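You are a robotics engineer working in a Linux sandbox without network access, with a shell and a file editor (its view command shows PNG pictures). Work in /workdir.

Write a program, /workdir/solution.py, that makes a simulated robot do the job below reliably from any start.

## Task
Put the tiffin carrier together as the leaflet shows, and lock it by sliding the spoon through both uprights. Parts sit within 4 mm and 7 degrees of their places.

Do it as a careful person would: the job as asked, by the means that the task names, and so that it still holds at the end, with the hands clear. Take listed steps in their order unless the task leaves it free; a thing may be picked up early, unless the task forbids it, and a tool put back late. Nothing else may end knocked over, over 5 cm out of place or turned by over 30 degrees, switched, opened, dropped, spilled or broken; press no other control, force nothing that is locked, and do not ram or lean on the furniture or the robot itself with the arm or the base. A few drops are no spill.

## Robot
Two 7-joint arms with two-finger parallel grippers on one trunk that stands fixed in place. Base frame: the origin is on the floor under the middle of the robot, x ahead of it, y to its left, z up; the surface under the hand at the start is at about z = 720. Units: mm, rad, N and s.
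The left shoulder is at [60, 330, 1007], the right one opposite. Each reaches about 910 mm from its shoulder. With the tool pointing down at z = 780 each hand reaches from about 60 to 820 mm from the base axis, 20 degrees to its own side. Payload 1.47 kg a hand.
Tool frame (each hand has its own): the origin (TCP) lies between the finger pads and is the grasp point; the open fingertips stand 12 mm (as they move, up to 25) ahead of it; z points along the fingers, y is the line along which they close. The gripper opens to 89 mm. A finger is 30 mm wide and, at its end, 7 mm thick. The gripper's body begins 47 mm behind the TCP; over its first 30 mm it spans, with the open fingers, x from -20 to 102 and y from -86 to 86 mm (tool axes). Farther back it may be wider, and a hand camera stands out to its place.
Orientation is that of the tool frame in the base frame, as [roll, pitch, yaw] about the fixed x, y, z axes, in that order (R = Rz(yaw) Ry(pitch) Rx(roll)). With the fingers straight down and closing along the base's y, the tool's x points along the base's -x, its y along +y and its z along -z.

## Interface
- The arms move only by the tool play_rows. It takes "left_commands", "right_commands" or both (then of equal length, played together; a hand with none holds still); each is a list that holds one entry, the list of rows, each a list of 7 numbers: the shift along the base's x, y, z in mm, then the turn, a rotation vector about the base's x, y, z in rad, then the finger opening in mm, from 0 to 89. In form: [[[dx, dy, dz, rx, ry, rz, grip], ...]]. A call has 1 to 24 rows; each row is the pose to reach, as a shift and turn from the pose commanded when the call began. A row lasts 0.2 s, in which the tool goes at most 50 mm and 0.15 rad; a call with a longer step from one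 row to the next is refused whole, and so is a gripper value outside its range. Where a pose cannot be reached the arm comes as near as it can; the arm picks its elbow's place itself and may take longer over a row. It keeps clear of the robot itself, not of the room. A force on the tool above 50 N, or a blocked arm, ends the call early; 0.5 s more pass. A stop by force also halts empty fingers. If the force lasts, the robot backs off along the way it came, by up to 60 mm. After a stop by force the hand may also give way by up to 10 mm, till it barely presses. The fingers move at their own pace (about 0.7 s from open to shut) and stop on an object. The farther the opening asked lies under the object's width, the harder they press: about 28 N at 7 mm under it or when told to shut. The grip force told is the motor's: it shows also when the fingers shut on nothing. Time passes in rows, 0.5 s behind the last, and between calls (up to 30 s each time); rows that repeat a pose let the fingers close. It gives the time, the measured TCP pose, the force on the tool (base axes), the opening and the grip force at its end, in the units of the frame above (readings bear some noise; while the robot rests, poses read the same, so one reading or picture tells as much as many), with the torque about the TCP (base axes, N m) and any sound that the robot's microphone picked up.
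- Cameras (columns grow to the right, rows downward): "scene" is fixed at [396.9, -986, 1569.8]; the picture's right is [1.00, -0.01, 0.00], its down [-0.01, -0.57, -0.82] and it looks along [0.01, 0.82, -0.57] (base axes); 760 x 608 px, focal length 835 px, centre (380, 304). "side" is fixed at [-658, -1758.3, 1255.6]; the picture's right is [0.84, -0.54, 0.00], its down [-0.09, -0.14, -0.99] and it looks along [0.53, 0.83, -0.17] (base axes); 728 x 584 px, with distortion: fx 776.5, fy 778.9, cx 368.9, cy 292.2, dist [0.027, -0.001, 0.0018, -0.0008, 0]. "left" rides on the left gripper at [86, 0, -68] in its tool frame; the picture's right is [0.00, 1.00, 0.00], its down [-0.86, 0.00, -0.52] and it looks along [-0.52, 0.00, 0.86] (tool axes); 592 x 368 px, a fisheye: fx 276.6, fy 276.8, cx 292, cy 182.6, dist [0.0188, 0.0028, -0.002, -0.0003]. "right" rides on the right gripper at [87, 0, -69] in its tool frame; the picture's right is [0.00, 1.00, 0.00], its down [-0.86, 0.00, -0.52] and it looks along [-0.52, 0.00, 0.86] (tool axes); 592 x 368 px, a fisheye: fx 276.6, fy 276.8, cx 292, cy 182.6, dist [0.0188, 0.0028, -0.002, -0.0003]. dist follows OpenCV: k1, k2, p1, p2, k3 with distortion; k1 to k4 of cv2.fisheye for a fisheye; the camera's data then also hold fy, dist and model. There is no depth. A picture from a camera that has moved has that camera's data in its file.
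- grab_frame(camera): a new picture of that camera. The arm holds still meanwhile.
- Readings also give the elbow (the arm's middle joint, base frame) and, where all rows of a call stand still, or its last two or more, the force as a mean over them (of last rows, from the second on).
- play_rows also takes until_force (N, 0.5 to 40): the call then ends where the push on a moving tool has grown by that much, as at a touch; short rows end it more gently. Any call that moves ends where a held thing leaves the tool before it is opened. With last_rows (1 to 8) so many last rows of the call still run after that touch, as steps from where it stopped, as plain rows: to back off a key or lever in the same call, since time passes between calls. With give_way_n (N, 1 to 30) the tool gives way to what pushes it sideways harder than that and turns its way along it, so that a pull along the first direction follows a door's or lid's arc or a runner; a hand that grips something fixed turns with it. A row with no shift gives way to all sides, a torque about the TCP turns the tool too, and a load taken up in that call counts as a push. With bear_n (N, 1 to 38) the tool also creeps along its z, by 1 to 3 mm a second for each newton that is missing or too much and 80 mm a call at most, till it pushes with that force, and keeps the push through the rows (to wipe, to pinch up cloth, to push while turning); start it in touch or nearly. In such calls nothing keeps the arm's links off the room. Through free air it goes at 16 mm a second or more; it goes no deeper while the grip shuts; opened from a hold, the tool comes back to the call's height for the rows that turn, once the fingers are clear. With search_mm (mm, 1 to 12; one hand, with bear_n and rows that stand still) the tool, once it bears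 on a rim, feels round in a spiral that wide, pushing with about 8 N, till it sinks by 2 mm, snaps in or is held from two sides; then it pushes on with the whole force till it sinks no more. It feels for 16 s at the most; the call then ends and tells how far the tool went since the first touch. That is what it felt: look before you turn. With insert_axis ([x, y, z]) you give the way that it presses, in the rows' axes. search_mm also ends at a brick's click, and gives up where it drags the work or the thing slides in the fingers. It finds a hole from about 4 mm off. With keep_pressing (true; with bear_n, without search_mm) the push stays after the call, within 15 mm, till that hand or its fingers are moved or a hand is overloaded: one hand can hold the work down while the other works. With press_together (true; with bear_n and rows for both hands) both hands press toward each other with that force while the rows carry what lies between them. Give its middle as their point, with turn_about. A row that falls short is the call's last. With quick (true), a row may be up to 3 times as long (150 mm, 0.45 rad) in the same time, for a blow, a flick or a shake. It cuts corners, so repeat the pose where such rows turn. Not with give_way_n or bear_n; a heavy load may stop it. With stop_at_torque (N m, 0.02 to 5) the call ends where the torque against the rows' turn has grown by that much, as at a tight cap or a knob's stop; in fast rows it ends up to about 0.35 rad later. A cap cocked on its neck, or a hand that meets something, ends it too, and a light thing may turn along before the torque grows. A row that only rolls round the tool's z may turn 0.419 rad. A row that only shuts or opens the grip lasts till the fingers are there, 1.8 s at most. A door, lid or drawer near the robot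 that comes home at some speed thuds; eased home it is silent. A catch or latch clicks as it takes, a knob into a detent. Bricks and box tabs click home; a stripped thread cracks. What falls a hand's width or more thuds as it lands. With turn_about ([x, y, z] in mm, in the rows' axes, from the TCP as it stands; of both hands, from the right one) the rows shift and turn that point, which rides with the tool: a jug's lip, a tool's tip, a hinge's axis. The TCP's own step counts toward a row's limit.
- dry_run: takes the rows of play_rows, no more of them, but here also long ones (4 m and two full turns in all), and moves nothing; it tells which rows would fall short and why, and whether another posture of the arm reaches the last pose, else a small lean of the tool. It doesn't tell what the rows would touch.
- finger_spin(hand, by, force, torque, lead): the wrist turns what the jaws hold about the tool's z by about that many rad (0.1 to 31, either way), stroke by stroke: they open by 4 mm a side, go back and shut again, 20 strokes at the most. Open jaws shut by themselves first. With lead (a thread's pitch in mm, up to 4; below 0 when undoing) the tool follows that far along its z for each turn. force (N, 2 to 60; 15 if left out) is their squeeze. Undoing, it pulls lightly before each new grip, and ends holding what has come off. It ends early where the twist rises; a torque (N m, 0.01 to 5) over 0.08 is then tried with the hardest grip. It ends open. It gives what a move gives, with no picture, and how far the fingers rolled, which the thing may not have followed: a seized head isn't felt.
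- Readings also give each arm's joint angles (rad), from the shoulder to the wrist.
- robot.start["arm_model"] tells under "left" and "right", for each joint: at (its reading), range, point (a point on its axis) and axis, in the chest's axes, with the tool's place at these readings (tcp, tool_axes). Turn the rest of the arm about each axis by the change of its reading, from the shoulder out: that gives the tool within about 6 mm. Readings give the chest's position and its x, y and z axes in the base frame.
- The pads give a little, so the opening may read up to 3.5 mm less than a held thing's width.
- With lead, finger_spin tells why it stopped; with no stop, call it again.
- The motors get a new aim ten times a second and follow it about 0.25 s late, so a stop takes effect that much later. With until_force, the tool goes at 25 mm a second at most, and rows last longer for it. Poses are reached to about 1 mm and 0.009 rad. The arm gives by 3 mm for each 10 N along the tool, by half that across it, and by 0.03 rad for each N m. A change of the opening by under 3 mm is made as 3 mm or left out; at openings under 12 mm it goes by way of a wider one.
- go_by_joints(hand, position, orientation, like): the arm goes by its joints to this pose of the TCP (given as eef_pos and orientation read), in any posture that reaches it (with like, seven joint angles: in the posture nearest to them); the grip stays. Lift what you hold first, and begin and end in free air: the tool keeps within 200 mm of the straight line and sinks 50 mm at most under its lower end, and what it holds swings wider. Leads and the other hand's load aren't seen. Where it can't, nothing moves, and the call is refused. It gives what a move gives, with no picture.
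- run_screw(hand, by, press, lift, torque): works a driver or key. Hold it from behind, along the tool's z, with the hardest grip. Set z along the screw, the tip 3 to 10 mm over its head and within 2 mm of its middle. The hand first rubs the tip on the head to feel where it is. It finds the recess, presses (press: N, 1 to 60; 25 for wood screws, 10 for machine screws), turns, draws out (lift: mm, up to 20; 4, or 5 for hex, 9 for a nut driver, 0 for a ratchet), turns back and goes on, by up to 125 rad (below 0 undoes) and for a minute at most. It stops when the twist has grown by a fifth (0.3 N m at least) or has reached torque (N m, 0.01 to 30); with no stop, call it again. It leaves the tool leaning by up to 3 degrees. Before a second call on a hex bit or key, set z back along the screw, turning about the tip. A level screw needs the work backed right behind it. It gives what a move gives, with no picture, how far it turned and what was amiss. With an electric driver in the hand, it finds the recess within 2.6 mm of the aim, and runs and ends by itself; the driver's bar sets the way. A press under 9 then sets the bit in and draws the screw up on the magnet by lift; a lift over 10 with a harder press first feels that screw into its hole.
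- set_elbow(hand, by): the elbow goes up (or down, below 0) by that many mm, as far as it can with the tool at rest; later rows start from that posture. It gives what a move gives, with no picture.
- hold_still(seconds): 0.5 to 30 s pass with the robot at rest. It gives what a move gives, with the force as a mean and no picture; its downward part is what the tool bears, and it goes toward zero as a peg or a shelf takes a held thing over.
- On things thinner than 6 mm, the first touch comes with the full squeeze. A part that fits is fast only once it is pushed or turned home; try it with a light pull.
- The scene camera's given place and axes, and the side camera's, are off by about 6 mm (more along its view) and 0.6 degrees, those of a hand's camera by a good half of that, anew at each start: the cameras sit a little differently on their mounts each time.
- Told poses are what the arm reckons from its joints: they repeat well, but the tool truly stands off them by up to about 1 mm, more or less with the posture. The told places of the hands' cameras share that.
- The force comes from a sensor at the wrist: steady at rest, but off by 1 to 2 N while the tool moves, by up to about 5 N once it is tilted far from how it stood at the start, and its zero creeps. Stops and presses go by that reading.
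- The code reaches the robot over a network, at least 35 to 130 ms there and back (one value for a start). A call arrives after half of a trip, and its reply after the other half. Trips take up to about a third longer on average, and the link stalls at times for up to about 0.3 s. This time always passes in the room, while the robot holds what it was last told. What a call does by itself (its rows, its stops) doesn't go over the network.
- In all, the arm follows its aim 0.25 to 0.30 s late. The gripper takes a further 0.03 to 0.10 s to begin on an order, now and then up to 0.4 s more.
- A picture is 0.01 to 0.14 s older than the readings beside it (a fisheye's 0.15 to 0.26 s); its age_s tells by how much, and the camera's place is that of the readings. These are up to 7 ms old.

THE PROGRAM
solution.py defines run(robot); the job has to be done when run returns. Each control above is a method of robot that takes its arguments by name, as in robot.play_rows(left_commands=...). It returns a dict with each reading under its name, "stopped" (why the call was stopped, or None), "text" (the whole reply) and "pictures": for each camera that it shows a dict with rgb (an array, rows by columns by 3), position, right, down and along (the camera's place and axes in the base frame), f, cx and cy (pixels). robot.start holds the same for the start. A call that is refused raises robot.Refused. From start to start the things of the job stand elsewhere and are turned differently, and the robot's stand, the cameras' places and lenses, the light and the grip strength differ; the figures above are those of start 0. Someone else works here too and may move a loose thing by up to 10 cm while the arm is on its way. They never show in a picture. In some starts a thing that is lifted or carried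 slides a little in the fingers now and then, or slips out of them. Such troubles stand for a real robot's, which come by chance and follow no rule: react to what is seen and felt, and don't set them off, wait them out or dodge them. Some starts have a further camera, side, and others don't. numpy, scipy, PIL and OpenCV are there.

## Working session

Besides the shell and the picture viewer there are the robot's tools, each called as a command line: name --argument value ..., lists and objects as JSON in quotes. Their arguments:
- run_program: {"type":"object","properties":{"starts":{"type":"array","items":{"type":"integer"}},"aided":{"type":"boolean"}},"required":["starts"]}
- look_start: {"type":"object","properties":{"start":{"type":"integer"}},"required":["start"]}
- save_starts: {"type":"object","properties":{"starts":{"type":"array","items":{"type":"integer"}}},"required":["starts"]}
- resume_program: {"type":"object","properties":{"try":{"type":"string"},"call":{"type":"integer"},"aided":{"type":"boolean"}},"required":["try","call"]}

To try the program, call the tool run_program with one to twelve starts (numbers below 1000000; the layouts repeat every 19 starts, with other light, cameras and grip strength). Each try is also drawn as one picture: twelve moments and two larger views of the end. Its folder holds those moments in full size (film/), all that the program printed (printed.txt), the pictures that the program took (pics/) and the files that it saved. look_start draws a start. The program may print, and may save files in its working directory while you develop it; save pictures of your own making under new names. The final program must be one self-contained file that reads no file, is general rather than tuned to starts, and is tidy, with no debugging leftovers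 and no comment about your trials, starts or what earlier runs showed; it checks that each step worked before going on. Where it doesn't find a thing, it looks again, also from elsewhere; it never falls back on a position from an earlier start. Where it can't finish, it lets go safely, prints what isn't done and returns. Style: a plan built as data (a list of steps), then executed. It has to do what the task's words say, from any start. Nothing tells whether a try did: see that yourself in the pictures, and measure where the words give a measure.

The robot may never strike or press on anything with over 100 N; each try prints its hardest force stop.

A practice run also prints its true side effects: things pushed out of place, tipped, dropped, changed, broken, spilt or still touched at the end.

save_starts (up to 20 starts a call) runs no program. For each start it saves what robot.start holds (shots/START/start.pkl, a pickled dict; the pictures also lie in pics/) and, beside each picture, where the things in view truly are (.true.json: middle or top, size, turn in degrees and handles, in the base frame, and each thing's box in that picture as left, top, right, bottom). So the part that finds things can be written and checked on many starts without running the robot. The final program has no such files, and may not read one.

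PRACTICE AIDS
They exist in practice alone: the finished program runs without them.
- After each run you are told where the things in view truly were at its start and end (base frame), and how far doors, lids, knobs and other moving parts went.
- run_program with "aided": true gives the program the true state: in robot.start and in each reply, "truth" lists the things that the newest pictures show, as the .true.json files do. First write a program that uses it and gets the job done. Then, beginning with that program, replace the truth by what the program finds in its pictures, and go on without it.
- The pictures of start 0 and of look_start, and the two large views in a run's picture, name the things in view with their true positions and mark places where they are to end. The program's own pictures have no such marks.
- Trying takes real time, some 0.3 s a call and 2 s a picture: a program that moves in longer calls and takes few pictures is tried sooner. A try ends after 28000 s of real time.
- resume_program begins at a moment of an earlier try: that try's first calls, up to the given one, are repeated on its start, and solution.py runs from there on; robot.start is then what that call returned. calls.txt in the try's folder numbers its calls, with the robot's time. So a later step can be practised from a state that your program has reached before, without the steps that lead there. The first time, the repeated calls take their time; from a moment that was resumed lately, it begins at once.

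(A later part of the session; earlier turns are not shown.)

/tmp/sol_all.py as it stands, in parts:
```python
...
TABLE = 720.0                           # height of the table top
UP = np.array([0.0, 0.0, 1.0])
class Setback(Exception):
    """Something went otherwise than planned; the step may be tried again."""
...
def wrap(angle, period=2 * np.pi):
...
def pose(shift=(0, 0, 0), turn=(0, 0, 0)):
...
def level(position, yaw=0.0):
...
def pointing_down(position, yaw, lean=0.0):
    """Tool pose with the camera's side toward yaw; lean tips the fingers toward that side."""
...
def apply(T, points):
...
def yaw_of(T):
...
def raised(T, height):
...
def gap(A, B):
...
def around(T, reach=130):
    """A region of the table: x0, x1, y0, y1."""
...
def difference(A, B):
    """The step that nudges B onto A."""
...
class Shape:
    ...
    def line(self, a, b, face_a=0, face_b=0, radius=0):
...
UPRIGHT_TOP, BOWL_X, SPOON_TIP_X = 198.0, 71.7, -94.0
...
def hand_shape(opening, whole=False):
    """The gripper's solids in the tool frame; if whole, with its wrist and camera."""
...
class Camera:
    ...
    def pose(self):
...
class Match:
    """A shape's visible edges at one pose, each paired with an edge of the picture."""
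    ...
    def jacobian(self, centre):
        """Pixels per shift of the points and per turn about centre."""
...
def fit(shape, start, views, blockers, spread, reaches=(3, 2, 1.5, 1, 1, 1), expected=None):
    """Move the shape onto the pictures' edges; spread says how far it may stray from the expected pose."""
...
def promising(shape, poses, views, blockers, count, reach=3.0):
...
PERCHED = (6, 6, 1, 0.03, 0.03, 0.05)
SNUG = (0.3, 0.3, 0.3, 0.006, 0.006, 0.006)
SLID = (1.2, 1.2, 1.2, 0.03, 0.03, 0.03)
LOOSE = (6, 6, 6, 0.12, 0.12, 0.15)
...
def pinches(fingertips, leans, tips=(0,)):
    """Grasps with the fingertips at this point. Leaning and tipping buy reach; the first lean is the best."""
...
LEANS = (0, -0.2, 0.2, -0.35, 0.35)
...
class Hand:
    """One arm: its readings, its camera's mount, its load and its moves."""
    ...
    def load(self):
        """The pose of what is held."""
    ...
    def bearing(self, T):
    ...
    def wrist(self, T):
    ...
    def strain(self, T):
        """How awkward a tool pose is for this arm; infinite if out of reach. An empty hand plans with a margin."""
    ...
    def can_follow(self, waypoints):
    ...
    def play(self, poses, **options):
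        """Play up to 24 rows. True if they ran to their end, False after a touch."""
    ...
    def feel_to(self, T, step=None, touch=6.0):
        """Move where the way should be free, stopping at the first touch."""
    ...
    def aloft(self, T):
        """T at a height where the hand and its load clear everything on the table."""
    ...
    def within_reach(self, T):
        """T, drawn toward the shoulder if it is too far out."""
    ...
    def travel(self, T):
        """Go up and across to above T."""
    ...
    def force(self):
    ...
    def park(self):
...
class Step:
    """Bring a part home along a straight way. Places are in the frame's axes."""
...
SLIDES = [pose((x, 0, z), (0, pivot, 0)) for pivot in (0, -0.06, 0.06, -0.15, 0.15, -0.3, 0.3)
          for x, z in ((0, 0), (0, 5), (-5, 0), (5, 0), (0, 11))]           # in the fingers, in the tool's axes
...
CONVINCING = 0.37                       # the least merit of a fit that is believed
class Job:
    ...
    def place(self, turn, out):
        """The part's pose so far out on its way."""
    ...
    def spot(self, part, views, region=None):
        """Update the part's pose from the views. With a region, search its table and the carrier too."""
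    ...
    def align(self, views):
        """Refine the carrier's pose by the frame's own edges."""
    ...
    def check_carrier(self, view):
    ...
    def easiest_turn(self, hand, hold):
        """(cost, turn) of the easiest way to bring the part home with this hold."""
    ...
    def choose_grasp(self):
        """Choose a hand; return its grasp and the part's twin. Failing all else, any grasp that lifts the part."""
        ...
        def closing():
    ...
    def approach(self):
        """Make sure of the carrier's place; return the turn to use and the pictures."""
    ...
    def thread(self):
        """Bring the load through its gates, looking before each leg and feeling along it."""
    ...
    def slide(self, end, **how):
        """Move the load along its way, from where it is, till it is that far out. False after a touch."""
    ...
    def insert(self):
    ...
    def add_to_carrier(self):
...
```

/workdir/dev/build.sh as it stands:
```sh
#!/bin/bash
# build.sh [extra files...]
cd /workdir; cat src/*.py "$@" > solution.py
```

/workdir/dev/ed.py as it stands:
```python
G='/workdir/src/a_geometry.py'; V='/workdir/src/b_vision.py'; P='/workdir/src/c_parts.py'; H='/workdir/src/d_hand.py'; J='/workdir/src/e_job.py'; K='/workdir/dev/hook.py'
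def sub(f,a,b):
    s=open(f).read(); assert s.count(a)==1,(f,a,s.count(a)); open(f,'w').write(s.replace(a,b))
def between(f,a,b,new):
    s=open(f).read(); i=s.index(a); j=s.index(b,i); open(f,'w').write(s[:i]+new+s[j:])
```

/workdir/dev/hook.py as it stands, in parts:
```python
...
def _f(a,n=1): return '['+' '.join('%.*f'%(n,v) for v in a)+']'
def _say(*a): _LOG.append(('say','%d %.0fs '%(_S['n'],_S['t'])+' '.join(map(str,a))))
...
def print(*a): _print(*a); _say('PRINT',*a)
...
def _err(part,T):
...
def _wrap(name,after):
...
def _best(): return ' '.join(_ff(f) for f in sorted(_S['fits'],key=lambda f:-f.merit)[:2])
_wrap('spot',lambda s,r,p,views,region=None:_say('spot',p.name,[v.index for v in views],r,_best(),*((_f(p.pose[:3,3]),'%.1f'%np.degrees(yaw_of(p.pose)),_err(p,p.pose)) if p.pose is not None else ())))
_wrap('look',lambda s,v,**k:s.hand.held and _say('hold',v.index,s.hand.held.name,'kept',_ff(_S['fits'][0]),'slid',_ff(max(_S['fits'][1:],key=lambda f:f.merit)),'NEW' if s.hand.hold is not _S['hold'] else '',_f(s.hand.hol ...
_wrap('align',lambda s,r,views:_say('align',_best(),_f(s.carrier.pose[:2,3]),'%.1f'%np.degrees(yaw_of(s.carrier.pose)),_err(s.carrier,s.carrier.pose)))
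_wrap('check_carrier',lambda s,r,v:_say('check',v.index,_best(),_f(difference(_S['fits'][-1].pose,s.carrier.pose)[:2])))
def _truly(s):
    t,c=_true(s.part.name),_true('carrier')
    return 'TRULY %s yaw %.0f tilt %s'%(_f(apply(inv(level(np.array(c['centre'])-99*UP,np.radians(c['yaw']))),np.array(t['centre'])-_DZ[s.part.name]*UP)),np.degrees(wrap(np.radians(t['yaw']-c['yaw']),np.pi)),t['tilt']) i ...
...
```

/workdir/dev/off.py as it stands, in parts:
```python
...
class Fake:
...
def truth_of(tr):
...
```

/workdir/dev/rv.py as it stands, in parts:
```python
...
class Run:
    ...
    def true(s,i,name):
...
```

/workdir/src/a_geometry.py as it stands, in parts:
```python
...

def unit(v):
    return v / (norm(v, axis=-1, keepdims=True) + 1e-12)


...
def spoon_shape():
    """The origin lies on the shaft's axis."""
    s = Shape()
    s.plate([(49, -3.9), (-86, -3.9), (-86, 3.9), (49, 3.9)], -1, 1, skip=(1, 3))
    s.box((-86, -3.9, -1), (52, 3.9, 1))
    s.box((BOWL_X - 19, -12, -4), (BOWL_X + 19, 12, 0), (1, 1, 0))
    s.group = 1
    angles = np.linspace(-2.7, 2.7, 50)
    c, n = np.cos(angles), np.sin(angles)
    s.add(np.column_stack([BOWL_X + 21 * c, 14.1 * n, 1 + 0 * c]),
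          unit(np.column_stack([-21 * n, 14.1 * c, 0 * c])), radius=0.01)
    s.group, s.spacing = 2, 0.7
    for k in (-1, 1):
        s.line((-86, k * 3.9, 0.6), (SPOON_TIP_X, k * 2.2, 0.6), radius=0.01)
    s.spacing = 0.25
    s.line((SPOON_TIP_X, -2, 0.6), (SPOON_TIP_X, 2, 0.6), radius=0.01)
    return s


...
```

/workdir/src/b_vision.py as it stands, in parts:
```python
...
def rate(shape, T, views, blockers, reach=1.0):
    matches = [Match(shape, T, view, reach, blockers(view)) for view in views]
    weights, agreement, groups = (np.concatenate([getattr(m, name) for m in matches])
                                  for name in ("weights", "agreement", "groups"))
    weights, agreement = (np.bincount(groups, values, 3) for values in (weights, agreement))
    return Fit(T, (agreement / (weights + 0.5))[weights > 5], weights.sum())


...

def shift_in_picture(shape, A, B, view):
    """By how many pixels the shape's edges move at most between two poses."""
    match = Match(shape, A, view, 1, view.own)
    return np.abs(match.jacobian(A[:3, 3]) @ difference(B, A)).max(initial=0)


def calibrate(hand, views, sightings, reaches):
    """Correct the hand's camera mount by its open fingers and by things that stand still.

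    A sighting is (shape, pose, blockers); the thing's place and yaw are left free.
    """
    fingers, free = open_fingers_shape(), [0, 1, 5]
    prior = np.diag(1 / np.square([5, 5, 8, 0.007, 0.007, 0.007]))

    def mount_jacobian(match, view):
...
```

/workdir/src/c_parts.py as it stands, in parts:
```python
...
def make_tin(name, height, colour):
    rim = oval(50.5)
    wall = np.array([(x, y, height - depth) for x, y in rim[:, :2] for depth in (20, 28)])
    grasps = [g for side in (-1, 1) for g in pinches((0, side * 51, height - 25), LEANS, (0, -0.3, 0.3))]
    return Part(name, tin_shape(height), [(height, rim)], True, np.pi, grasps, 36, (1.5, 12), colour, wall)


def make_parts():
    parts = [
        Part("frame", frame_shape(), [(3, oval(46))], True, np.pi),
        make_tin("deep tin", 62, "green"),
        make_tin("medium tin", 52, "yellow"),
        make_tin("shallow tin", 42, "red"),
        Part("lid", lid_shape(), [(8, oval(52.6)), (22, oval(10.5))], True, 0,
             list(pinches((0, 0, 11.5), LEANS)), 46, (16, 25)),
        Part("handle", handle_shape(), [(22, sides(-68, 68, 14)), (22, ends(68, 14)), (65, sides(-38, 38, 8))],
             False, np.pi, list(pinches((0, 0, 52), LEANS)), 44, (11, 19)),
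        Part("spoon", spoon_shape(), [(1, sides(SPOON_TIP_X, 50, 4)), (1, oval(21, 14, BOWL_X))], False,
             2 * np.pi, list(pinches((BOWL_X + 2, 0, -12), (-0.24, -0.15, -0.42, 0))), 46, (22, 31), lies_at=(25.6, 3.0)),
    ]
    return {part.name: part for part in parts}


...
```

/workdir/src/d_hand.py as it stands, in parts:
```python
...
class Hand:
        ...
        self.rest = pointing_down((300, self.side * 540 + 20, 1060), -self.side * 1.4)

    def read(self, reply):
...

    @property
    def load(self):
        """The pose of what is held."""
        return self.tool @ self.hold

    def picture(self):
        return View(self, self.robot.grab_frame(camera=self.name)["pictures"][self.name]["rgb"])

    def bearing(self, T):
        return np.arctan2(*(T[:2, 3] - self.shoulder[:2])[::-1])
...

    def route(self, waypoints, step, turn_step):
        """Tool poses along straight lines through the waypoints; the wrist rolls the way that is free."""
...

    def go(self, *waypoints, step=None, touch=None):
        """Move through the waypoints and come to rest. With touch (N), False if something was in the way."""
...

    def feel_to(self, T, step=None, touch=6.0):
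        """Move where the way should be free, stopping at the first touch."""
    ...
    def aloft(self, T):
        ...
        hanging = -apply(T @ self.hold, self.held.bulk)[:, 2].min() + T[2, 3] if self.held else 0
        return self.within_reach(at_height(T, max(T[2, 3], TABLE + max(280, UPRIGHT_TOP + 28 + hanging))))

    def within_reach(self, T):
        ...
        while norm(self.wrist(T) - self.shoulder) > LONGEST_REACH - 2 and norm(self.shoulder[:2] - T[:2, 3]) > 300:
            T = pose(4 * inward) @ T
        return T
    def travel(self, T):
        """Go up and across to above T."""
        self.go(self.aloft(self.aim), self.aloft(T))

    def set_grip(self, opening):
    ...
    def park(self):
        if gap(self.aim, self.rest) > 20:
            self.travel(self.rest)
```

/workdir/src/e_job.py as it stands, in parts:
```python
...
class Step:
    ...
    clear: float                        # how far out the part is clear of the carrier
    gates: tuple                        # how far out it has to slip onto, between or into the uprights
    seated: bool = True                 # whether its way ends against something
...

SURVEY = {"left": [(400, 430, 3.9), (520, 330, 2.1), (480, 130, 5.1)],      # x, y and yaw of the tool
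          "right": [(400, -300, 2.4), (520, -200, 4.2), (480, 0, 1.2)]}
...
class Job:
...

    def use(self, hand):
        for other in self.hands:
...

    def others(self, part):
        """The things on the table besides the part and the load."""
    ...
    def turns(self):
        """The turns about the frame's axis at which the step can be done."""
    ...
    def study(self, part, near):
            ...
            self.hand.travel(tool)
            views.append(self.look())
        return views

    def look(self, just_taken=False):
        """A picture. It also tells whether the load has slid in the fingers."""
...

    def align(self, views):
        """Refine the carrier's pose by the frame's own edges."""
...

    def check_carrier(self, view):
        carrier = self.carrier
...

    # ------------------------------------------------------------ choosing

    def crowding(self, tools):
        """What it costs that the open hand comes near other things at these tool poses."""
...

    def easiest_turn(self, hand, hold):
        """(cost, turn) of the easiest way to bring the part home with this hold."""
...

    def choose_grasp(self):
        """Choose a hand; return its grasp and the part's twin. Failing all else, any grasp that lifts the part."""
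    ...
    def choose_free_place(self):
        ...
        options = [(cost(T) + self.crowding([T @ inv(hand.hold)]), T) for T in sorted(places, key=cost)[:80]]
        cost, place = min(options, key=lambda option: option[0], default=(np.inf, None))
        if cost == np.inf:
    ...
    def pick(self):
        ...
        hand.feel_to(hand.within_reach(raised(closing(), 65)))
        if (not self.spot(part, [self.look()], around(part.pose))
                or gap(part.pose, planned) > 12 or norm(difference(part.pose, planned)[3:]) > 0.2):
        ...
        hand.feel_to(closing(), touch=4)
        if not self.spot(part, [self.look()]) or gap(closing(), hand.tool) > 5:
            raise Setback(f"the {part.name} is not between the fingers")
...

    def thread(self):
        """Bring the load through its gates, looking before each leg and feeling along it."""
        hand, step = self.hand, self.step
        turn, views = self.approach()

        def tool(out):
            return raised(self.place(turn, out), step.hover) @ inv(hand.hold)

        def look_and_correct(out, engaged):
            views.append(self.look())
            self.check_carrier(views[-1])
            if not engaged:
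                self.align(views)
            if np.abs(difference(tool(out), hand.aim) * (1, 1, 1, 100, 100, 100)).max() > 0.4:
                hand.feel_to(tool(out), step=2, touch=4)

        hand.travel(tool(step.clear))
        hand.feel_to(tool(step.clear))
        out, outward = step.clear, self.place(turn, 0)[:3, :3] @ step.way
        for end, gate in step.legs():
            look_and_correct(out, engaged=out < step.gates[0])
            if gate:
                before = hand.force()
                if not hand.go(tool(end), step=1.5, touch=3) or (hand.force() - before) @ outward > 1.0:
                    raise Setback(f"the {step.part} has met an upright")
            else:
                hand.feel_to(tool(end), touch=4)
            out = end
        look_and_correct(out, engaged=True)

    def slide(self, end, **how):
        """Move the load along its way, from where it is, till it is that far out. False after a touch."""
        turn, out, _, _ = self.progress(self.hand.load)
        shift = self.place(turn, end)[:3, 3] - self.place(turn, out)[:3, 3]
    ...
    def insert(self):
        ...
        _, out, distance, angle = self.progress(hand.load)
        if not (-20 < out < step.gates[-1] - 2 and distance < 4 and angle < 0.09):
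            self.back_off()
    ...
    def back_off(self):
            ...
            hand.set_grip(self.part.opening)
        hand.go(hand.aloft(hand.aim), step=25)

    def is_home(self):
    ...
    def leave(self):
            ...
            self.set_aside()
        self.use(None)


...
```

View /workdir/start0/pics/000_scene.png

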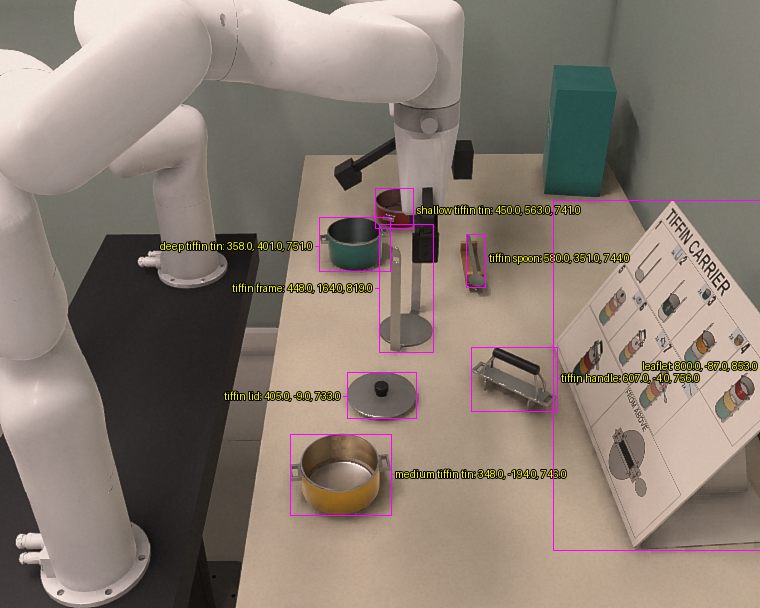

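```bash
cd /workdir && cp -r src /tmp/src_011 && cat > /tmp/e1.py <<'EOF'
from ed import *
# spoon: tip belongs to the shaft's group
sub(G,'''    s.group, s.spacing = 2, 0.7
''','''    s.group, s.spacing = 0, 0.7
''')
sub(G,'''    s.spacing = 0.25
    s.line((SPOON_TIP_X''','''    s.spacing = 0.4
    s.line((SPOON_TIP_X''')
sub(V,"np.bincount(groups, values, 3)","np.bincount(groups, values, 2)")
# deeper grasps
sub(P,"pinches((0, side * 51, height - 25), LEANS","pinches((0, side * 51, max(height - 34, 12)), LEANS")
sub(P,"pinches((0, 0, 11.5), LEANS)","pinches((0, 0, 10.5), LEANS)")
sub(P,"pinches((0, 0, 52), LEANS)","pinches((0, 0, 40), LEANS)")
sub(P,"pinches((BOWL_X + 2, 0, -12), (-0.24, -0.15, -0.42, 0))","pinches((BOWL_X + 2, 0, -20), (-0.15, -0.28, -0.42, 0))")
# travel
between(H,"    def go(self","    def feel_to",'''    def follow(self, poses, touch=None):
        """Play these rows and come to rest. With touch (N), False if something was in the way."""
        poses, options = poses + poses[-1:], {"until_force": touch} if touch else {}
        return all(self.play(poses[i:i + 22], **options) for i in range(0, len(poses), 22))

    def go(self, T, step=None, touch=None):
        step = step or (5 if touch else 25)
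        return self.follow(self.route([T], step, min(step / 150, 0.11)), touch)

''')
sub(H,"UPRIGHT_TOP + 28 + hanging","UPRIGHT_TOP + 34 + hanging")
sub(H,"T = pose(4 * inward) @ T","T = pose(2 * inward) @ T")
sub(H,'''        self.go(self.aloft(self.aim), self.aloft(T))
''','''        pace = (35, 0.11) if self.held else (42, 0.14)
        self.follow([self.within_reach(row) for row in self.route([self.aloft(self.aim), self.aloft(T)], *pace)])
''')
sub(H,'''        if gap(self.aim, self.rest) > 20:
            self.travel''','''        if not self.parked:
            self.travel''')
sub(H,'''    def picture(self):''','''    @property
    def parked(self):
        return gap(self.aim, self.rest) < 20

    def picture(self):''')
sub(H,'''    def route(self''','''    def footprint(self, tools):
        """Points of the floor plan that the arm passes over at these tool poses."""
        joints = [(self.shoulder, self.wrist(T), T[:3, 3]) for T in tools]
        return np.vstack([np.linspace(a, b, 10)[:, :2] for chain in joints for a, b in zip(chain, chain[1:])])

    def route(self''')
# steps
between(J,"    gates: tuple","SURVEY =",'''    stops: tuple                        # how far out it halts for a look; the last but one is past all uprights' edges
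    seated: bool = True                 # whether its way ends against something
    hover: float = 0.0                  # how far above that way it is carried
    watched: bool = False               # whether the other hand watches it from the side


PLAN = [
    Step("deep tin", (0, 0, 3.7), (0, 0, 1), 207, (153, 135, 7)),
    Step("medium tin", (0, 0, 59.8), (0, 0, 1), 151, (107, 89, 7)),
    Step("shallow tin", (0, 0, 105.7), (0, 0, 1), 105, (71, 53, 7)),
    Step("lid", (0, 0, 141.8), (0, 0, 1), 69, (58, 40, 7)),
    Step("handle", (0, 0, 150.5), (0, 0, 1), 60, (32, 14, 7)),
    Step("spoon", (17.9, 0, 175.6), (1, 0, 0), 165, (146, 133, 25, 14, 5), seated=False, hover=2.0, watched=True),
]

''')
between(J,"    def use(self","    def others",'''    @property
    def idle(self):
        return self.hands[self.hand is self.hands[0]]

    def use(self, hand):
        self.hand = hand
        self.idle.park()

''')
sub(J,"            views.append(self.look())\n        return views\n","            views += self.look()\n        return views\n")
between(J,"    def look(self","    def align",'''    def side_view(self):
        view, hand = self.idle.picture(), self.hand
        view.own.append((hand_shape(hand.opening, whole=True), hand.tool))
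        view.load = [(hand.held.shape, hand.load)]
        return view

    def look(self, just_taken=False):
        """The working hand's picture, and the other's if it is watching. They tell how the load sits."""
        hand, part = self.hand, self.hand.held
        views = [hand.picture()]
        if not part:
            return views
        views += [] if self.idle.parked else [self.side_view()]
        expected, blockers, afresh = hand.load, self.blockers(part), just_taken or len(views) > 1
        kept = fit(part.shape, expected, views, blockers, SLID if afresh else SNUG, (2, 1.5, 1, 1))
        guesses = promising(part.shape, [hand.tool @ slide @ hand.hold for slide in SLIDES], views, blockers, 3)
        slid = max((fit(part.shape, T, views, blockers, LOOSE, (5, 3, 2, 1.5, 1, 1)) for T in guesses),
                   key=lambda f: f.merit)
        if slid.merit > max(kept.merit + 0.1, CONVINCING) and shift_in_pictures(part.shape, kept.pose, slid.pose, views) > 2:
            hand.hold = inv(hand.tool) @ slid.pose
        elif kept.scores.max(initial=0) < 0.3:
            raise Setback(f"the {part.name} cannot be made out in the fingers")
        elif afresh or shift_in_pictures(part.shape, expected, kept.pose, views) > 2.2:
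            hand.hold = inv(hand.tool) @ kept.pose
        for view in views:
            view.load = [(part.shape, hand.load)]
        return views

''')
between(V,"def shift_in_picture","def calibrate",'''def shift_in_pictures(shape, A, B, views):
    """By how many pixels the shape's edges move at most between two poses."""
    matches = [Match(shape, A, view, 1, view.own) for view in views]
    return max(np.abs(match.jacobian(A[:3, 3]) @ difference(B, A)).max(initial=0) for match in matches)


''')
between(J,"    def check_carrier","    # ------------------------------------------------------------ choosing",'''    def check_carrier(self, views):
        carrier = self.carrier
        now = fit(carrier.shape, carrier.pose, views, self.blockers(carrier), (3, 3, 0.02, 1e-4, 1e-4, 0.01))
        if now.seen > 35 and (now.merit < 0.27 or gap(now.pose, carrier.pose) > 4 / len(views)):
            raise Setback("the carrier has moved")

    def post_watcher(self, tools):
        """Bring the idle hand to the side of the load's way, if there is room, and take its bearings by the carrier."""
        watcher, carrier, busy = self.idle, self.carrier, self.hand.footprint(tools)

        def cost(post):
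            way = watcher.footprint(watcher.route([post], 80, 1))
            room = norm(way[:, None] - busy, axis=-1).min()
            slant = abs(np.cos(yaw_of(post) - yaw_of(carrier.pose)))
            return np.inf if room < 150 else watcher.strain(post) + 8 * slant ** 2 + (max(220 - room, 0) / 30) ** 2

        centre = carrier.pose[:3, 3] + 310 * UP
        posts = [pointing_down(apply(level(centre, yaw), np.array([distance, 0, 0])), yaw, lean)
                 for yaw in np.arange(0, 2 * np.pi, 0.2) for distance, lean in ((130, -0.45), (180, -0.6))]
        post = min(posts, key=cost)
        if cost(post) < np.inf and watcher.can_follow([post]):
            watcher.grip = 89
            watcher.travel(post)
            seen = fit(carrier.shape, carrier.pose, [self.side_view()], self.blockers(carrier), PERCHED)
            if seen.merit < 0.3:
                raise Setback("the carrier has moved")
            watcher.tool = carrier.pose @ inv(seen.pose) @ watcher.tool

''')
sub(J,"self.spot(part, [self.look()], around(part.pose))","self.spot(part, self.look(), around(part.pose))")
sub(J,"self.spot(part, [self.look()]) or","self.spot(part, self.look()) or")
between(J,"    def thread(self","    def slide(",'''    def thread(self):
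        """Bring the load from stop to stop, looking at each and feeling its way between them."""
        hand, step = self.hand, self.step
        turn, views = self.approach()

        def tool(out):
            return raised(self.place(turn, out), step.hover) @ inv(hand.hold)

        def look_and_correct(out):
            latest = self.look()
            self.check_carrier(latest)
            if out >= step.stops[0]:
                views.append(latest[0])
                self.align(views)
            if np.abs(difference(tool(out), hand.aim) * (1, 1, 1, 100, 100, 100)).max() > 0.4:
                hand.feel_to(tool(out), step=2, touch=4)

        hand.travel(tool(step.clear))
        hand.feel_to(tool(step.clear))
        if step.watched:
            self.post_watcher([tool(out) for out in np.linspace(0, step.clear, 4)])
        outward = self.place(turn, 0)[:3, :3] @ step.way
        for out, end in zip((step.clear, *step.stops), step.stops):
            look_and_correct(out)
            if out - end > 20:
                hand.feel_to(tool(end), touch=4)
                continue
            before = hand.force()
            if not hand.go(tool(end), step=1.5, touch=3) or (hand.force() - before) @ outward > 1.0:
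                raise Setback(f"the {step.part} has met an upright")
        look_and_correct(step.stops[-1])

''')
sub(J,"out < step.gates[-1] - 2","out < step.stops[-2] + 2")
sub(J,"        hand.go(hand.aloft(hand.aim), step=25)\n","        hand.go(hand.aloft(hand.aim))\n        self.idle.park()\n")
sub(J,'''        self.use(None)
''','''        self.idle.park()
        self.hand.park()
''')
sub(K,"_say('hold',v.index,s.hand.held.name,","_say('hold',[w.index for w in v],s.hand.held.name,")
sub(K,"_err(s.hand.held,v.tool@s.hand.hold)","_err(s.hand.held,s.hand.load)")
sub(K,"_say('check',v.index,","_say('check',[w.index for w in v],")
sub(K,"def _truly(s):","_wrap('post_watcher',lambda s,r,t:_say('watcher',_f(s.idle.aim[:3,3]),'%.0f'%np.degrees(yaw_of(s.idle.aim)),_best(),_S['fits'] and _f(difference(_S['fits'][-1].pose,s.carrier.pose)*(1,1,1,57,57,57))))\ndef _truly(s):")
EOF
PYTHONPATH=dev python /tmp/e1.py && cat > dev/t_watch.py <<'EOF'
import sys,json; sys.path.insert(0,'/workdir/dev')
from off import *
NAMES={'carrier':'frame','deep tin':'deep  tin','medium tin':'medium  tin','shallow tin':'shallow  tin','lid':'lid','handle':'handle','spoon':'spoon'}
Hand.can_follow=lambda s,w:True; Hand.park=lambda s:None
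class Done(Exception): pass
def tr_(s,T): raise Done(T)
Hand.travel=tr_
for n in map(int,sys.argv[1:] or range(19)):
    start=pickle.load(open(f'shots/{n}/start.pkl','rb')); tr={}
    for f in glob.glob(f'shots/{n}/pics/*.true.json'):
        j=json.load(open(f)); tr.update(truth_of(j if isinstance(j,list) else j['things']))
    job=Job(Fake(start))
    try:
        for p in [job.carrier,*job.loose.values()]:
            t=tr[NAMES[p.name]]; p.pose=job.first_poses[p.name]=level((*t['centre'][:2],TABLE+p.lies_at[0]),np.radians(t['yaw']))
    except KeyError as e: print(n,'missing',e); continue
    for st in PLAN[:-1]:
        job.step,job.part=st,job.loose[st.part]; job.add_to_carrier()
    job.step=st=PLAN[-1]; job.part=job.loose['spoon']
    for first in (0,1):
        job.hand=job.hands[first]; job.hands[0].held=job.hands[1].held=None
        g,tw=job.choose_grasp(); h=job.hand; h.held,h.hold=job.part,inv(g.carrying); c,turn=job.easiest_turn(h,h.hold)
        w=job.idle; w.aim=w.rest; w.roll=wrap(yaw_of(w.rest)-w.bearing(w.rest))
        tools=[job.place(turn,o)@inv(h.hold) for o in np.linspace(0,st.clear,4)]
        try: job.post_watcher(tools); r='NONE'
        except Done as d:
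            T=d.args[0]; r='post %s rel az %.0f strain %.1f room %.0f'%(T[:2,3],np.degrees(wrap(yaw_of(T)-yaw_of(job.place(turn,0)))),w.strain(T),norm(w.footprint(w.route([T],80,1))[:,None]-h.footprint(tools),axis=-1).min())
        print(n,h.name,'lean %.2f'%g.closing[0,2],'carrier',job.carrier.pose[:2,3],'from %.0f'%np.degrees(yaw_of(job.place(turn,0))),'cost %.1f'%c,r,flush=True)
EOF
python dev/t_watch.py
```

```text
0 left lean -0.15 carrier [448. 164.] from -109 cost 1.2 NONE
0 left lean -0.15 carrier [448. 164.] from -109 cost 1.2 NONE
1 left lean -0.15 carrier [501. 103.] from 149 cost 5.9 post [445.68 -68.29] rel az 103 strain 0.2 room 222
1 right lean -0.28 carrier [501. 103.] from 149 cost 0.9 NONE
2 left lean -0.15 carrier [332.  53.] from -74 cost 1.5 NONE
2 right lean -0.15 carrier [332.  53.] from -74 cost 1.2 post [497.79 123.1 ] rel az 97 strain 0.0 room 214
3 left lean -0.15 carrier [338. 224.] from -27 cost 1.2 post [282.68  52.71] rel az -81 strain 2.5 room 165
3 left lean -0.15 carrier [338. 224.] from -27 cost 1.2 post [282.68  52.71] rel az -81 strain 2.5 room 165
4 left lean -0.15 carrier [397.  42.] from -102 cost 1.2 NONE
4 right lean -0.15 carrier [397.  42.] from -102 cost 1.4 post [227.4 102.3] rel az -98 strain 0.4 room 214
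5 left lean -0.15 carrier [348. 124.] from 52 cost 1.2 post [487.6   10.37] rel az -91 strain 0.0 room 205
5 left lean -0.15 carrier [348. 124.] from 52 cost 1.2 post [487.6   10.37] rel az -91 strain 0.0 room 205
6 left lean -0.15 carrier [540. 225.] from 137 cost 1.4 post [484.68  53.71] rel az 115 strain 0.6 room 237
6 left lean -0.15 carrier [540. 225.] from 137 cost 1.4 post [484.68  53.71] rel az 115 strain 0.6 room 237
7 left lean 0.00 carrier [474. 149.] from -100 cost 2.0 NONE
7 left lean 0.00 carrier [474. 149.] from -100 cost 2.0 NONE
8 left lean -0.15 carrier [282. 151.] from 2 cost 1.2 post [297.75 -28.31] rel az -87 strain 0.0 room 199
8 left lean -0.15 carrier [282. 151.] from 2 cost 1.2 post [297.75 -28.31] rel az -87 strain 0.0 room 199
9 left lean -0.15 carrier [ 557. -148.] from 90 cost 1.2 post [ 377.31 -158.51] rel az 93 strain 1.0 room 207
9 left lean -0.15 carrier [ 557. -148.] from 90 cost 1.2 post [ 377.31 -158.51] rel az 93 strain 1.0 room 207
10 left lean 0.00 carrier [427. 144.] from -13 cost 2.2 post [406.81 -34.86] rel az -83 strain 0.0 room 189
10 left lean 0.00 carrier [427. 144.] from -13 cost 2.2 post [406.81 -34.86] rel az -83 strain 0.0 room 189
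11 left lean -0.15 carrier [457.  68.] from 52 cost 1.2 post [571.24 -71.1 ] rel az -103 strain 0.0 room 221
11 left lean -0.15 carrier [457.  68.] from 52 cost 1.2 post [571.24 -71.1 ] rel az -103 strain 0.0 room 221
12 left lean -0.15 carrier [404.  98.] from 109 cost 1.2 post [242.58  18.35] rel az 97 strain 0.3 room 214
12 left lean -0.15 carrier [404.  98.] from 109 cost 1.2 post [242.58  18.35] rel az 97 strain 0.3 room 214
13 left lean -0.15 carrier [492.  95.] from -115 cost 1.2 NONE
13 left lean -0.15 carrier [492.  95.] from -115 cost 1.2 NONE
14 left lean -0.15 carrier [372. 110.] from -150 cost 1.2 post [486.24 -29.1 ] rel az 99 strain 0.0 room 217
14 left lean -0.15 carrier [372. 110.] from -150 cost 1.2 post [486.24 -29.1 ] rel az 99 strain 0.0 room 217
15 left lean -0.15 carrier [304.  20.] from 55 cost 1.2 post [443.6  -93.63] rel az -94 strain 0.0 room 210
15 left lean -0.15 carrier [304.  20.] from 55 cost 1.2 post [443.6  -93.63] rel az -94 strain 0.0 room 210
16 right lean -0.15 carrier [415.   8.] from -47 cost 1.2 post [540.41 137.12] rel az 93 strain 0.0 room 208
16 right lean -0.15 carrier [415.   8.] from -47 cost 1.2 post [540.41 137.12] rel az 93 strain 0.0 room 208
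17 left lean -0.15 carrier [352. 105.] from -140 cost 1.2 post [491.6   -8.63] rel az 101 strain 0.0 room 218
17 left lean -0.15 carrier [352. 105.] from -140 cost 1.2 post [491.6   -8.63] rel az 101 strain 0.0 room 218
18 left lean -0.15 carrier [486.  43.] from 172 cost 1.7 post [ 465.81 -135.86] rel az 92 strain 0.0 room 206
18 right lean -0.15 carrier [486.  43.] from 172 cost 1.2 post [516.59 220.38] rel az -92 strain 0.0 room 206
```

```bash
cd /workdir && grep -n "post_watcher\|def idle\|self.idle" src/e_job.py | head -20 && cat > /tmp/e2.py <<'EOF'
from ed import *
between(J,"    @property\n    def idle","    def use(self",'''    def partner(self, hand):
        return self.hands[hand is self.hands[0]]

    @property
    def idle(self):
        return self.partner(self.hand)

''')
between(J,"    def post_watcher","    # ------------------------------------------------------------ choosing",'''    def post_watcher(self, tools):
        """Bring the idle hand to the side of the load's way, if there is room, and take its bearings by the carrier."""
        watcher, carrier = self.idle, self.carrier
        cost, post = self.best_post(self.hand, tools)
        if cost < np.inf and watcher.can_follow([post]):
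            watcher.grip = 89
            watcher.travel(post)
            seen = fit(carrier.shape, carrier.pose, [self.side_view()], self.blockers(carrier), PERCHED)
            if seen.merit < 0.3:
                raise Setback("the carrier has moved")
            watcher.tool = carrier.pose @ inv(seen.pose) @ watcher.tool

''')
between(J,"    def easiest_turn","    def choose_grasp",'''    def best_post(self, hand, tools):
        """(cost, tool pose) of the partner's best place for a side view while the hand is at these tool poses."""
        watcher, carrier, busy = self.partner(hand), self.carrier, hand.footprint(tools)

        def cost(post):
            way = [pose(share * difference(watcher.rest, post)[:3]) @ post for share in (0, 0.2, 0.4, 0.6)]
            room = norm(watcher.footprint(way)[:, None] - busy, axis=-1).min()
            slant = np.cos(yaw_of(post) - yaw_of(carrier.pose))
            return np.inf if room < 150 else watcher.strain(post) + 8 * slant ** 2 + (max(220 - room, 0) / 30) ** 2

        posts = [pointing_down(apply(level(carrier.pose[:3, 3], yaw), np.array([distance, 0, 310])), yaw, lean)
                 for yaw in np.arange(0, 2 * np.pi, 0.2) for distance, lean in ((130, -0.45), (180, -0.6))]
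        return cheapest((cost(post), post) for post in posts)

    def easiest_turn(self, hand, hold):
        """(cost, turn) of the easiest way to bring the part home with this hold."""
        best = np.inf, None
        for turn in self.turns():
            tools = [self.place(turn, out) @ inv(hold) for out in np.linspace(0, self.step.clear, 4)]
            cost = max(map(hand.strain, tools))
            if cost < best[0]:
                cost += self.crowding(tools) + (min(self.best_post(hand, tools)[0], 25) if self.step.watched else 0)
                best = cheapest([best, (cost, turn)])
        return best

''')
sub(J,"cost, place = min(options, key=lambda option: option[0], default=(np.inf, None))","cost, place = cheapest(options)")
sub(G,"def unit(v):",'''def cheapest(options):
    """The (cost, choice) that costs least."""
    return min(options, key=lambda option: option[0], default=(np.inf, None))


def unit(v):''')
EOF
PYTHONPATH=dev python /tmp/e2.py && time python dev/t_watch.py
```

```text
48:    def idle(self):
53:        self.idle.park()
177:        view, hand = self.idle.picture(), self.hand
188:        views += [] if self.idle.parked else [self.side_view()]
218:    def post_watcher(self, tools):
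220:        watcher, carrier, busy = self.idle, self.carrier, self.hand.footprint(tools)
364:            self.post_watcher([tool(out) for out in np.linspace(0, step.clear, 4)])
417:        self.idle.park()
452:        self.idle.park()
0 left lean -0.15 carrier [448. 164.] from 71 cost 3.9 post [562.24  24.9 ] rel az -122 strain 0.5 room 244
0 left lean -0.15 carrier [448. 164.] from 71 cost 3.9 post [562.24  24.9 ] rel az -122 strain 0.5 room 244
1 left lean -0.15 carrier [501. 103.] from 149 cost 6.5 post [445.68 -68.29] rel az 103 strain 0.2 room 222
1 left lean -0.15 carrier [501. 103.] from 149 cost 6.5 post [445.68 -68.29] rel az 103 strain 0.2 room 222
2 right lean -0.15 carrier [332.  53.] from -74 cost 1.3 post [497.79 123.1 ] rel az 97 strain 0.0 room 214
2 right lean -0.15 carrier [332.  53.] from -74 cost 1.3 post [497.79 123.1 ] rel az 97 strain 0.0 room 214
3 left lean -0.15 carrier [338. 224.] from -27 cost 7.2 post [282.68  52.71] rel az -81 strain 2.5 room 165
3 left lean -0.15 carrier [338. 224.] from -27 cost 7.2 post [282.68  52.71] rel az -81 strain 2.5 room 165
4 left lean -0.15 carrier [397.  42.] from 78 cost 1.8 post [217.31  31.49] rel az 105 strain 0.0 room 214
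4 right lean -0.15 carrier [397.  42.] from -102 cost 2.0 post [227.4 102.3] rel az -98 strain 0.4 room 214
5 left lean -0.15 carrier [348. 124.] from 52 cost 1.4 post [487.6   10.37] rel az -91 strain 0.0 room 205
5 left lean -0.15 carrier [348. 124.] from 52 cost 1.4 post [487.6   10.37] rel az -91 strain 0.0 room 205
6 left lean -0.15 carrier [540. 225.] from 137 cost 3.5 post [484.68  53.71] rel az 115 strain 0.6 room 237
6 left lean -0.15 carrier [540. 225.] from 137 cost 3.5 post [484.68  53.71] rel az 115 strain 0.6 room 237
7 left lean 0.00 carrier [474. 149.] from 80 cost 5.6 post [312.58  69.35] rel az 126 strain 0.5 room 204
7 left lean 0.00 carrier [474. 149.] from 80 cost 5.6 post [312.58  69.35] rel az 126 strain 0.5 room 204
8 left lean -0.15 carrier [282. 151.] from 2 cost 1.7 post [297.75 -28.31] rel az -87 strain 0.0 room 199
8 left lean -0.15 carrier [282. 151.] from 2 cost 1.7 post [297.75 -28.31] rel az -87 strain 0.0 room 199
9 left lean -0.15 carrier [ 557. -148.] from 90 cost 2.4 post [ 377.31 -158.51] rel az 93 strain 1.0 room 207
9 left lean -0.15 carrier [ 557. -148.] from 90 cost 2.4 post [ 377.31 -158.51] rel az 93 strain 1.0 room 207
10 left lean 0.00 carrier [427. 144.] from -13 cost 3.4 post [406.81 -34.86] rel az -83 strain 0.0 room 189
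10 left lean 0.00 carrier [427. 144.] from -13 cost 3.4 post [406.81 -34.86] rel az -83 strain 0.0 room 189
11 left lean -0.15 carrier [457.  68.] from 52 cost 1.6 post [571.24 -71.1 ] rel az -103 strain 0.0 room 221
11 left lean -0.15 carrier [457.  68.] from 52 cost 1.6 post [571.24 -71.1 ] rel az -103 strain 0.0 room 221
12 left lean -0.15 carrier [404.  98.] from 109 cost 1.6 post [242.58  18.35] rel az 97 strain 0.3 room 214
12 left lean -0.15 carrier [404.  98.] from 109 cost 1.6 post [242.58  18.35] rel az 97 strain 0.3 room 214
13 left lean -0.15 carrier [492.  95.] from 65 cost 4.0 post [574.51  -5.46] rel az -116 strain 0.4 room 191
13 left lean -0.15 carrier [492.  95.] from 65 cost 4.0 post [574.51  -5.46] rel az -116 strain 0.4 room 191
14 left lean -0.15 carrier [372. 110.] from 30 cost 1.4 post [456.33 -49.02] rel az -92 strain 0.0 room 207
14 left lean -0.15 carrier [372. 110.] from 30 cost 1.4 post [456.33 -49.02] rel az -92 strain 0.0 room 207
15 left lean -0.15 carrier [304.  20.] from 55 cost 1.3 post [443.6  -93.63] rel az -94 strain 0.0 room 210
15 left lean -0.15 carrier [304.  20.] from 55 cost 1.3 post [443.6  -93.63] rel az -94 strain 0.0 room 210
16 right lean -0.15 carrier [415.   8.] from -47 cost 1.4 post [540.41 137.12] rel az 93 strain 0.0 room 208
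16 right lean -0.15 carrier [415.   8.] from -47 cost 1.4 post [540.41 137.12] rel az 93 strain 0.0 room 208
17 left lean -0.15 carrier [352. 105.] from 40 cost 1.4 post [466.24 -34.1 ] rel az -91 strain 0.0 room 205
17 left lean -0.15 carrier [352. 105.] from 40 cost 1.4 post [466.24 -34.1 ] rel az -91 strain 0.0 room 205
18 left lean -0.15 carrier [486.  43.] from 172 cost 1.9 post [ 465.81 -135.86] rel az 92 strain 0.0 room 206
18 right lean -0.15 carrier [486.  43.] from 172 cost 1.4 post [516.59 220.38] rel az -92 strain 0.0 room 206
real	0m33.775s
user	0m32.479s
sys	0m1.225s
```

```bash
cd /workdir && dev/build.sh dev/hook.py && python -c "import solution" && python dev/t_plan.py 2>&1 | cut -c1-220
```

```text
0 l g0 p0+0 in0 f132 | l g0 p0+0 in1 f144 | l g0 p0+0 in7 f144 | l g0 p0+0 in8 f144 | l g0 p0+0 in0 f139 | l g0 p0+0 in4 f230 13s
1 l g0 p0+0 in0 f137 | r g0 p0+0 in1 f139 | l g0 p0+0 in7 f137 | l g0 p0+0 in8 f137 | l g0 p0+0 in0 f138 | l g0 p0+0 in6 f198 11s
2 l g0 p0+0 in0 f136 | r g0 p0+0 in1 f139 | l g0 p0+0 in7 f139 | l g0 p0+0 in8 f139 | l g0 p0+0 in0 f139 | r g0 p0+0 in1 f249 11s
3 l g0 p0+0 in0 f132 | l g0 p0+0 in1 f138 | l g0 p0+0 in7 f138 | l g0 p0+0 in8 f138 | l g0 p0+0 in0 f138 | l g0 p0+0 in7 f232 10s
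4 l g0 p0+0 in0 f141 | r g0 p0+0 in1 f141 | l g0 p0+0 in7 f158 | l g0 p0+0 in8 f141 | l g0 p0+0 in0 f141 | l g0 p0+0 in2 f174 13s
5 l g0 p0+0 in0 f136 | l g0 p0+0 in1 f139 | l g0 p0+0 in7 f139 | l g0 p0+0 in8 f144 | l g0 p0+0 in0 f139 | l g0 p0+0 in1 f223 10s
6 l g0 p0+0 in0 f131 | r g0 p0+0 in4 f140 | l g6 p3+0 in7 f138 | l g0 p0+0 in8 f138 | l g0 p0+0 in0 f138 | l g0 p1+0 in3 f193 6s
7 l g0 p0+0 in0 f131 | l g0 p0+0 in1 f137 | l g0 p0+0 in7 f137 | l g0 p0+0 in8 f137 | r g0 p0+0 in0 f138 | l g2 p0+0 in6 f187 8s
8 l g0 p1+0 in0 f132 | l g0 p0+0 in1 f141 | l g0 p0+0 in7 f141 | l g0 p0+0 in8 f143 | l g0 p0+0 in0 f143 | l g0 p0+0 in2 f320 11s
9 l g0 p0+0 in1 f134 | r g0 p0+0 in1 f137 | l g0 p0+0 in8 f137 | r g0 p0+0 in8 f137 | r g0 p0+2 in0 f137 | l g0 p0+0 in2 f357 9s
10 l g0 p0+0 in0 f136 | l g0 p0+0 in1 f139 | l g0 p0+0 in7 f137 | l g0 p0+0 in8 f137 | l g0 p0+0 in0 f139 | l g2 p0+0 in3 f231 10s
11 l g0 p0+0 in0 f133 | r g0 p0+0 in1 f137 | l g0 p0+0 in7 f137 | l g0 p0+0 in8 f137 | l g0 p0+0 in0 f141 | l g0 p0+0 in2 f253 11s
12 l g0 p0+0 in0 f134 | r g0 p0+0 in1 f146 | l g0 p0+0 in7 f144 | l g0 p0+0 in8 f144 | l g0 p0+0 in0 f140 | l g0 p0+0 in2 f235 13s
13 l g0 p0+0 in0 f132 | l g0 p0+0 in1 f139 | l g0 p0+0 in7 f139 | l g0 p0+0 in8 f139 | l g0 p0+0 in0 f139 | l g0 p0+0 in4 f225 9s
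14 l g0 p0+0 in0 f133 | r g0 p0+0 in1 f150 | l g0 p0+0 in7 f139 | l g0 p0+0 in8 f139 | l g0 p0+0 in0 f139 | l g0 p0+0 in1 f253 13s
15 l g0 p0+0 in0 f141 | r g0 p0+0 in1 f153 | l g0 p0+0 in7 f153 | l g0 p0+0 in8 f145 | l g0 p0+0 in0 f137 | l g0 p0+0 in1 f291 13s
16 l g0 p0+0 in0 f132 | r g0 p0+0 in1 f152 | l g0 p0+0 in7 f152 | l g0 p0+0 in8 f152 | l g0 p0+0 in0 f139 | r g0 p0+0 in1 f226 12s
17 l g0 p0+0 in0 f135 | l g0 p0+0 in1 f139 | l g0 p0+0 in7 f139 | l g0 p0+0 in8 f142 | l g0 p0+0 in0 f137 | l g0 p0+0 in1 f266 13s
18 l g0 p0+0 in0 f134 | r g0 p0+0 in1 f137 | l g0 p0+0 in7 f137 | l g0 p0+0 in8 f137 | l g0 p0+0 in0 f139 | l g0 p0+0 in2 f230 9s
```

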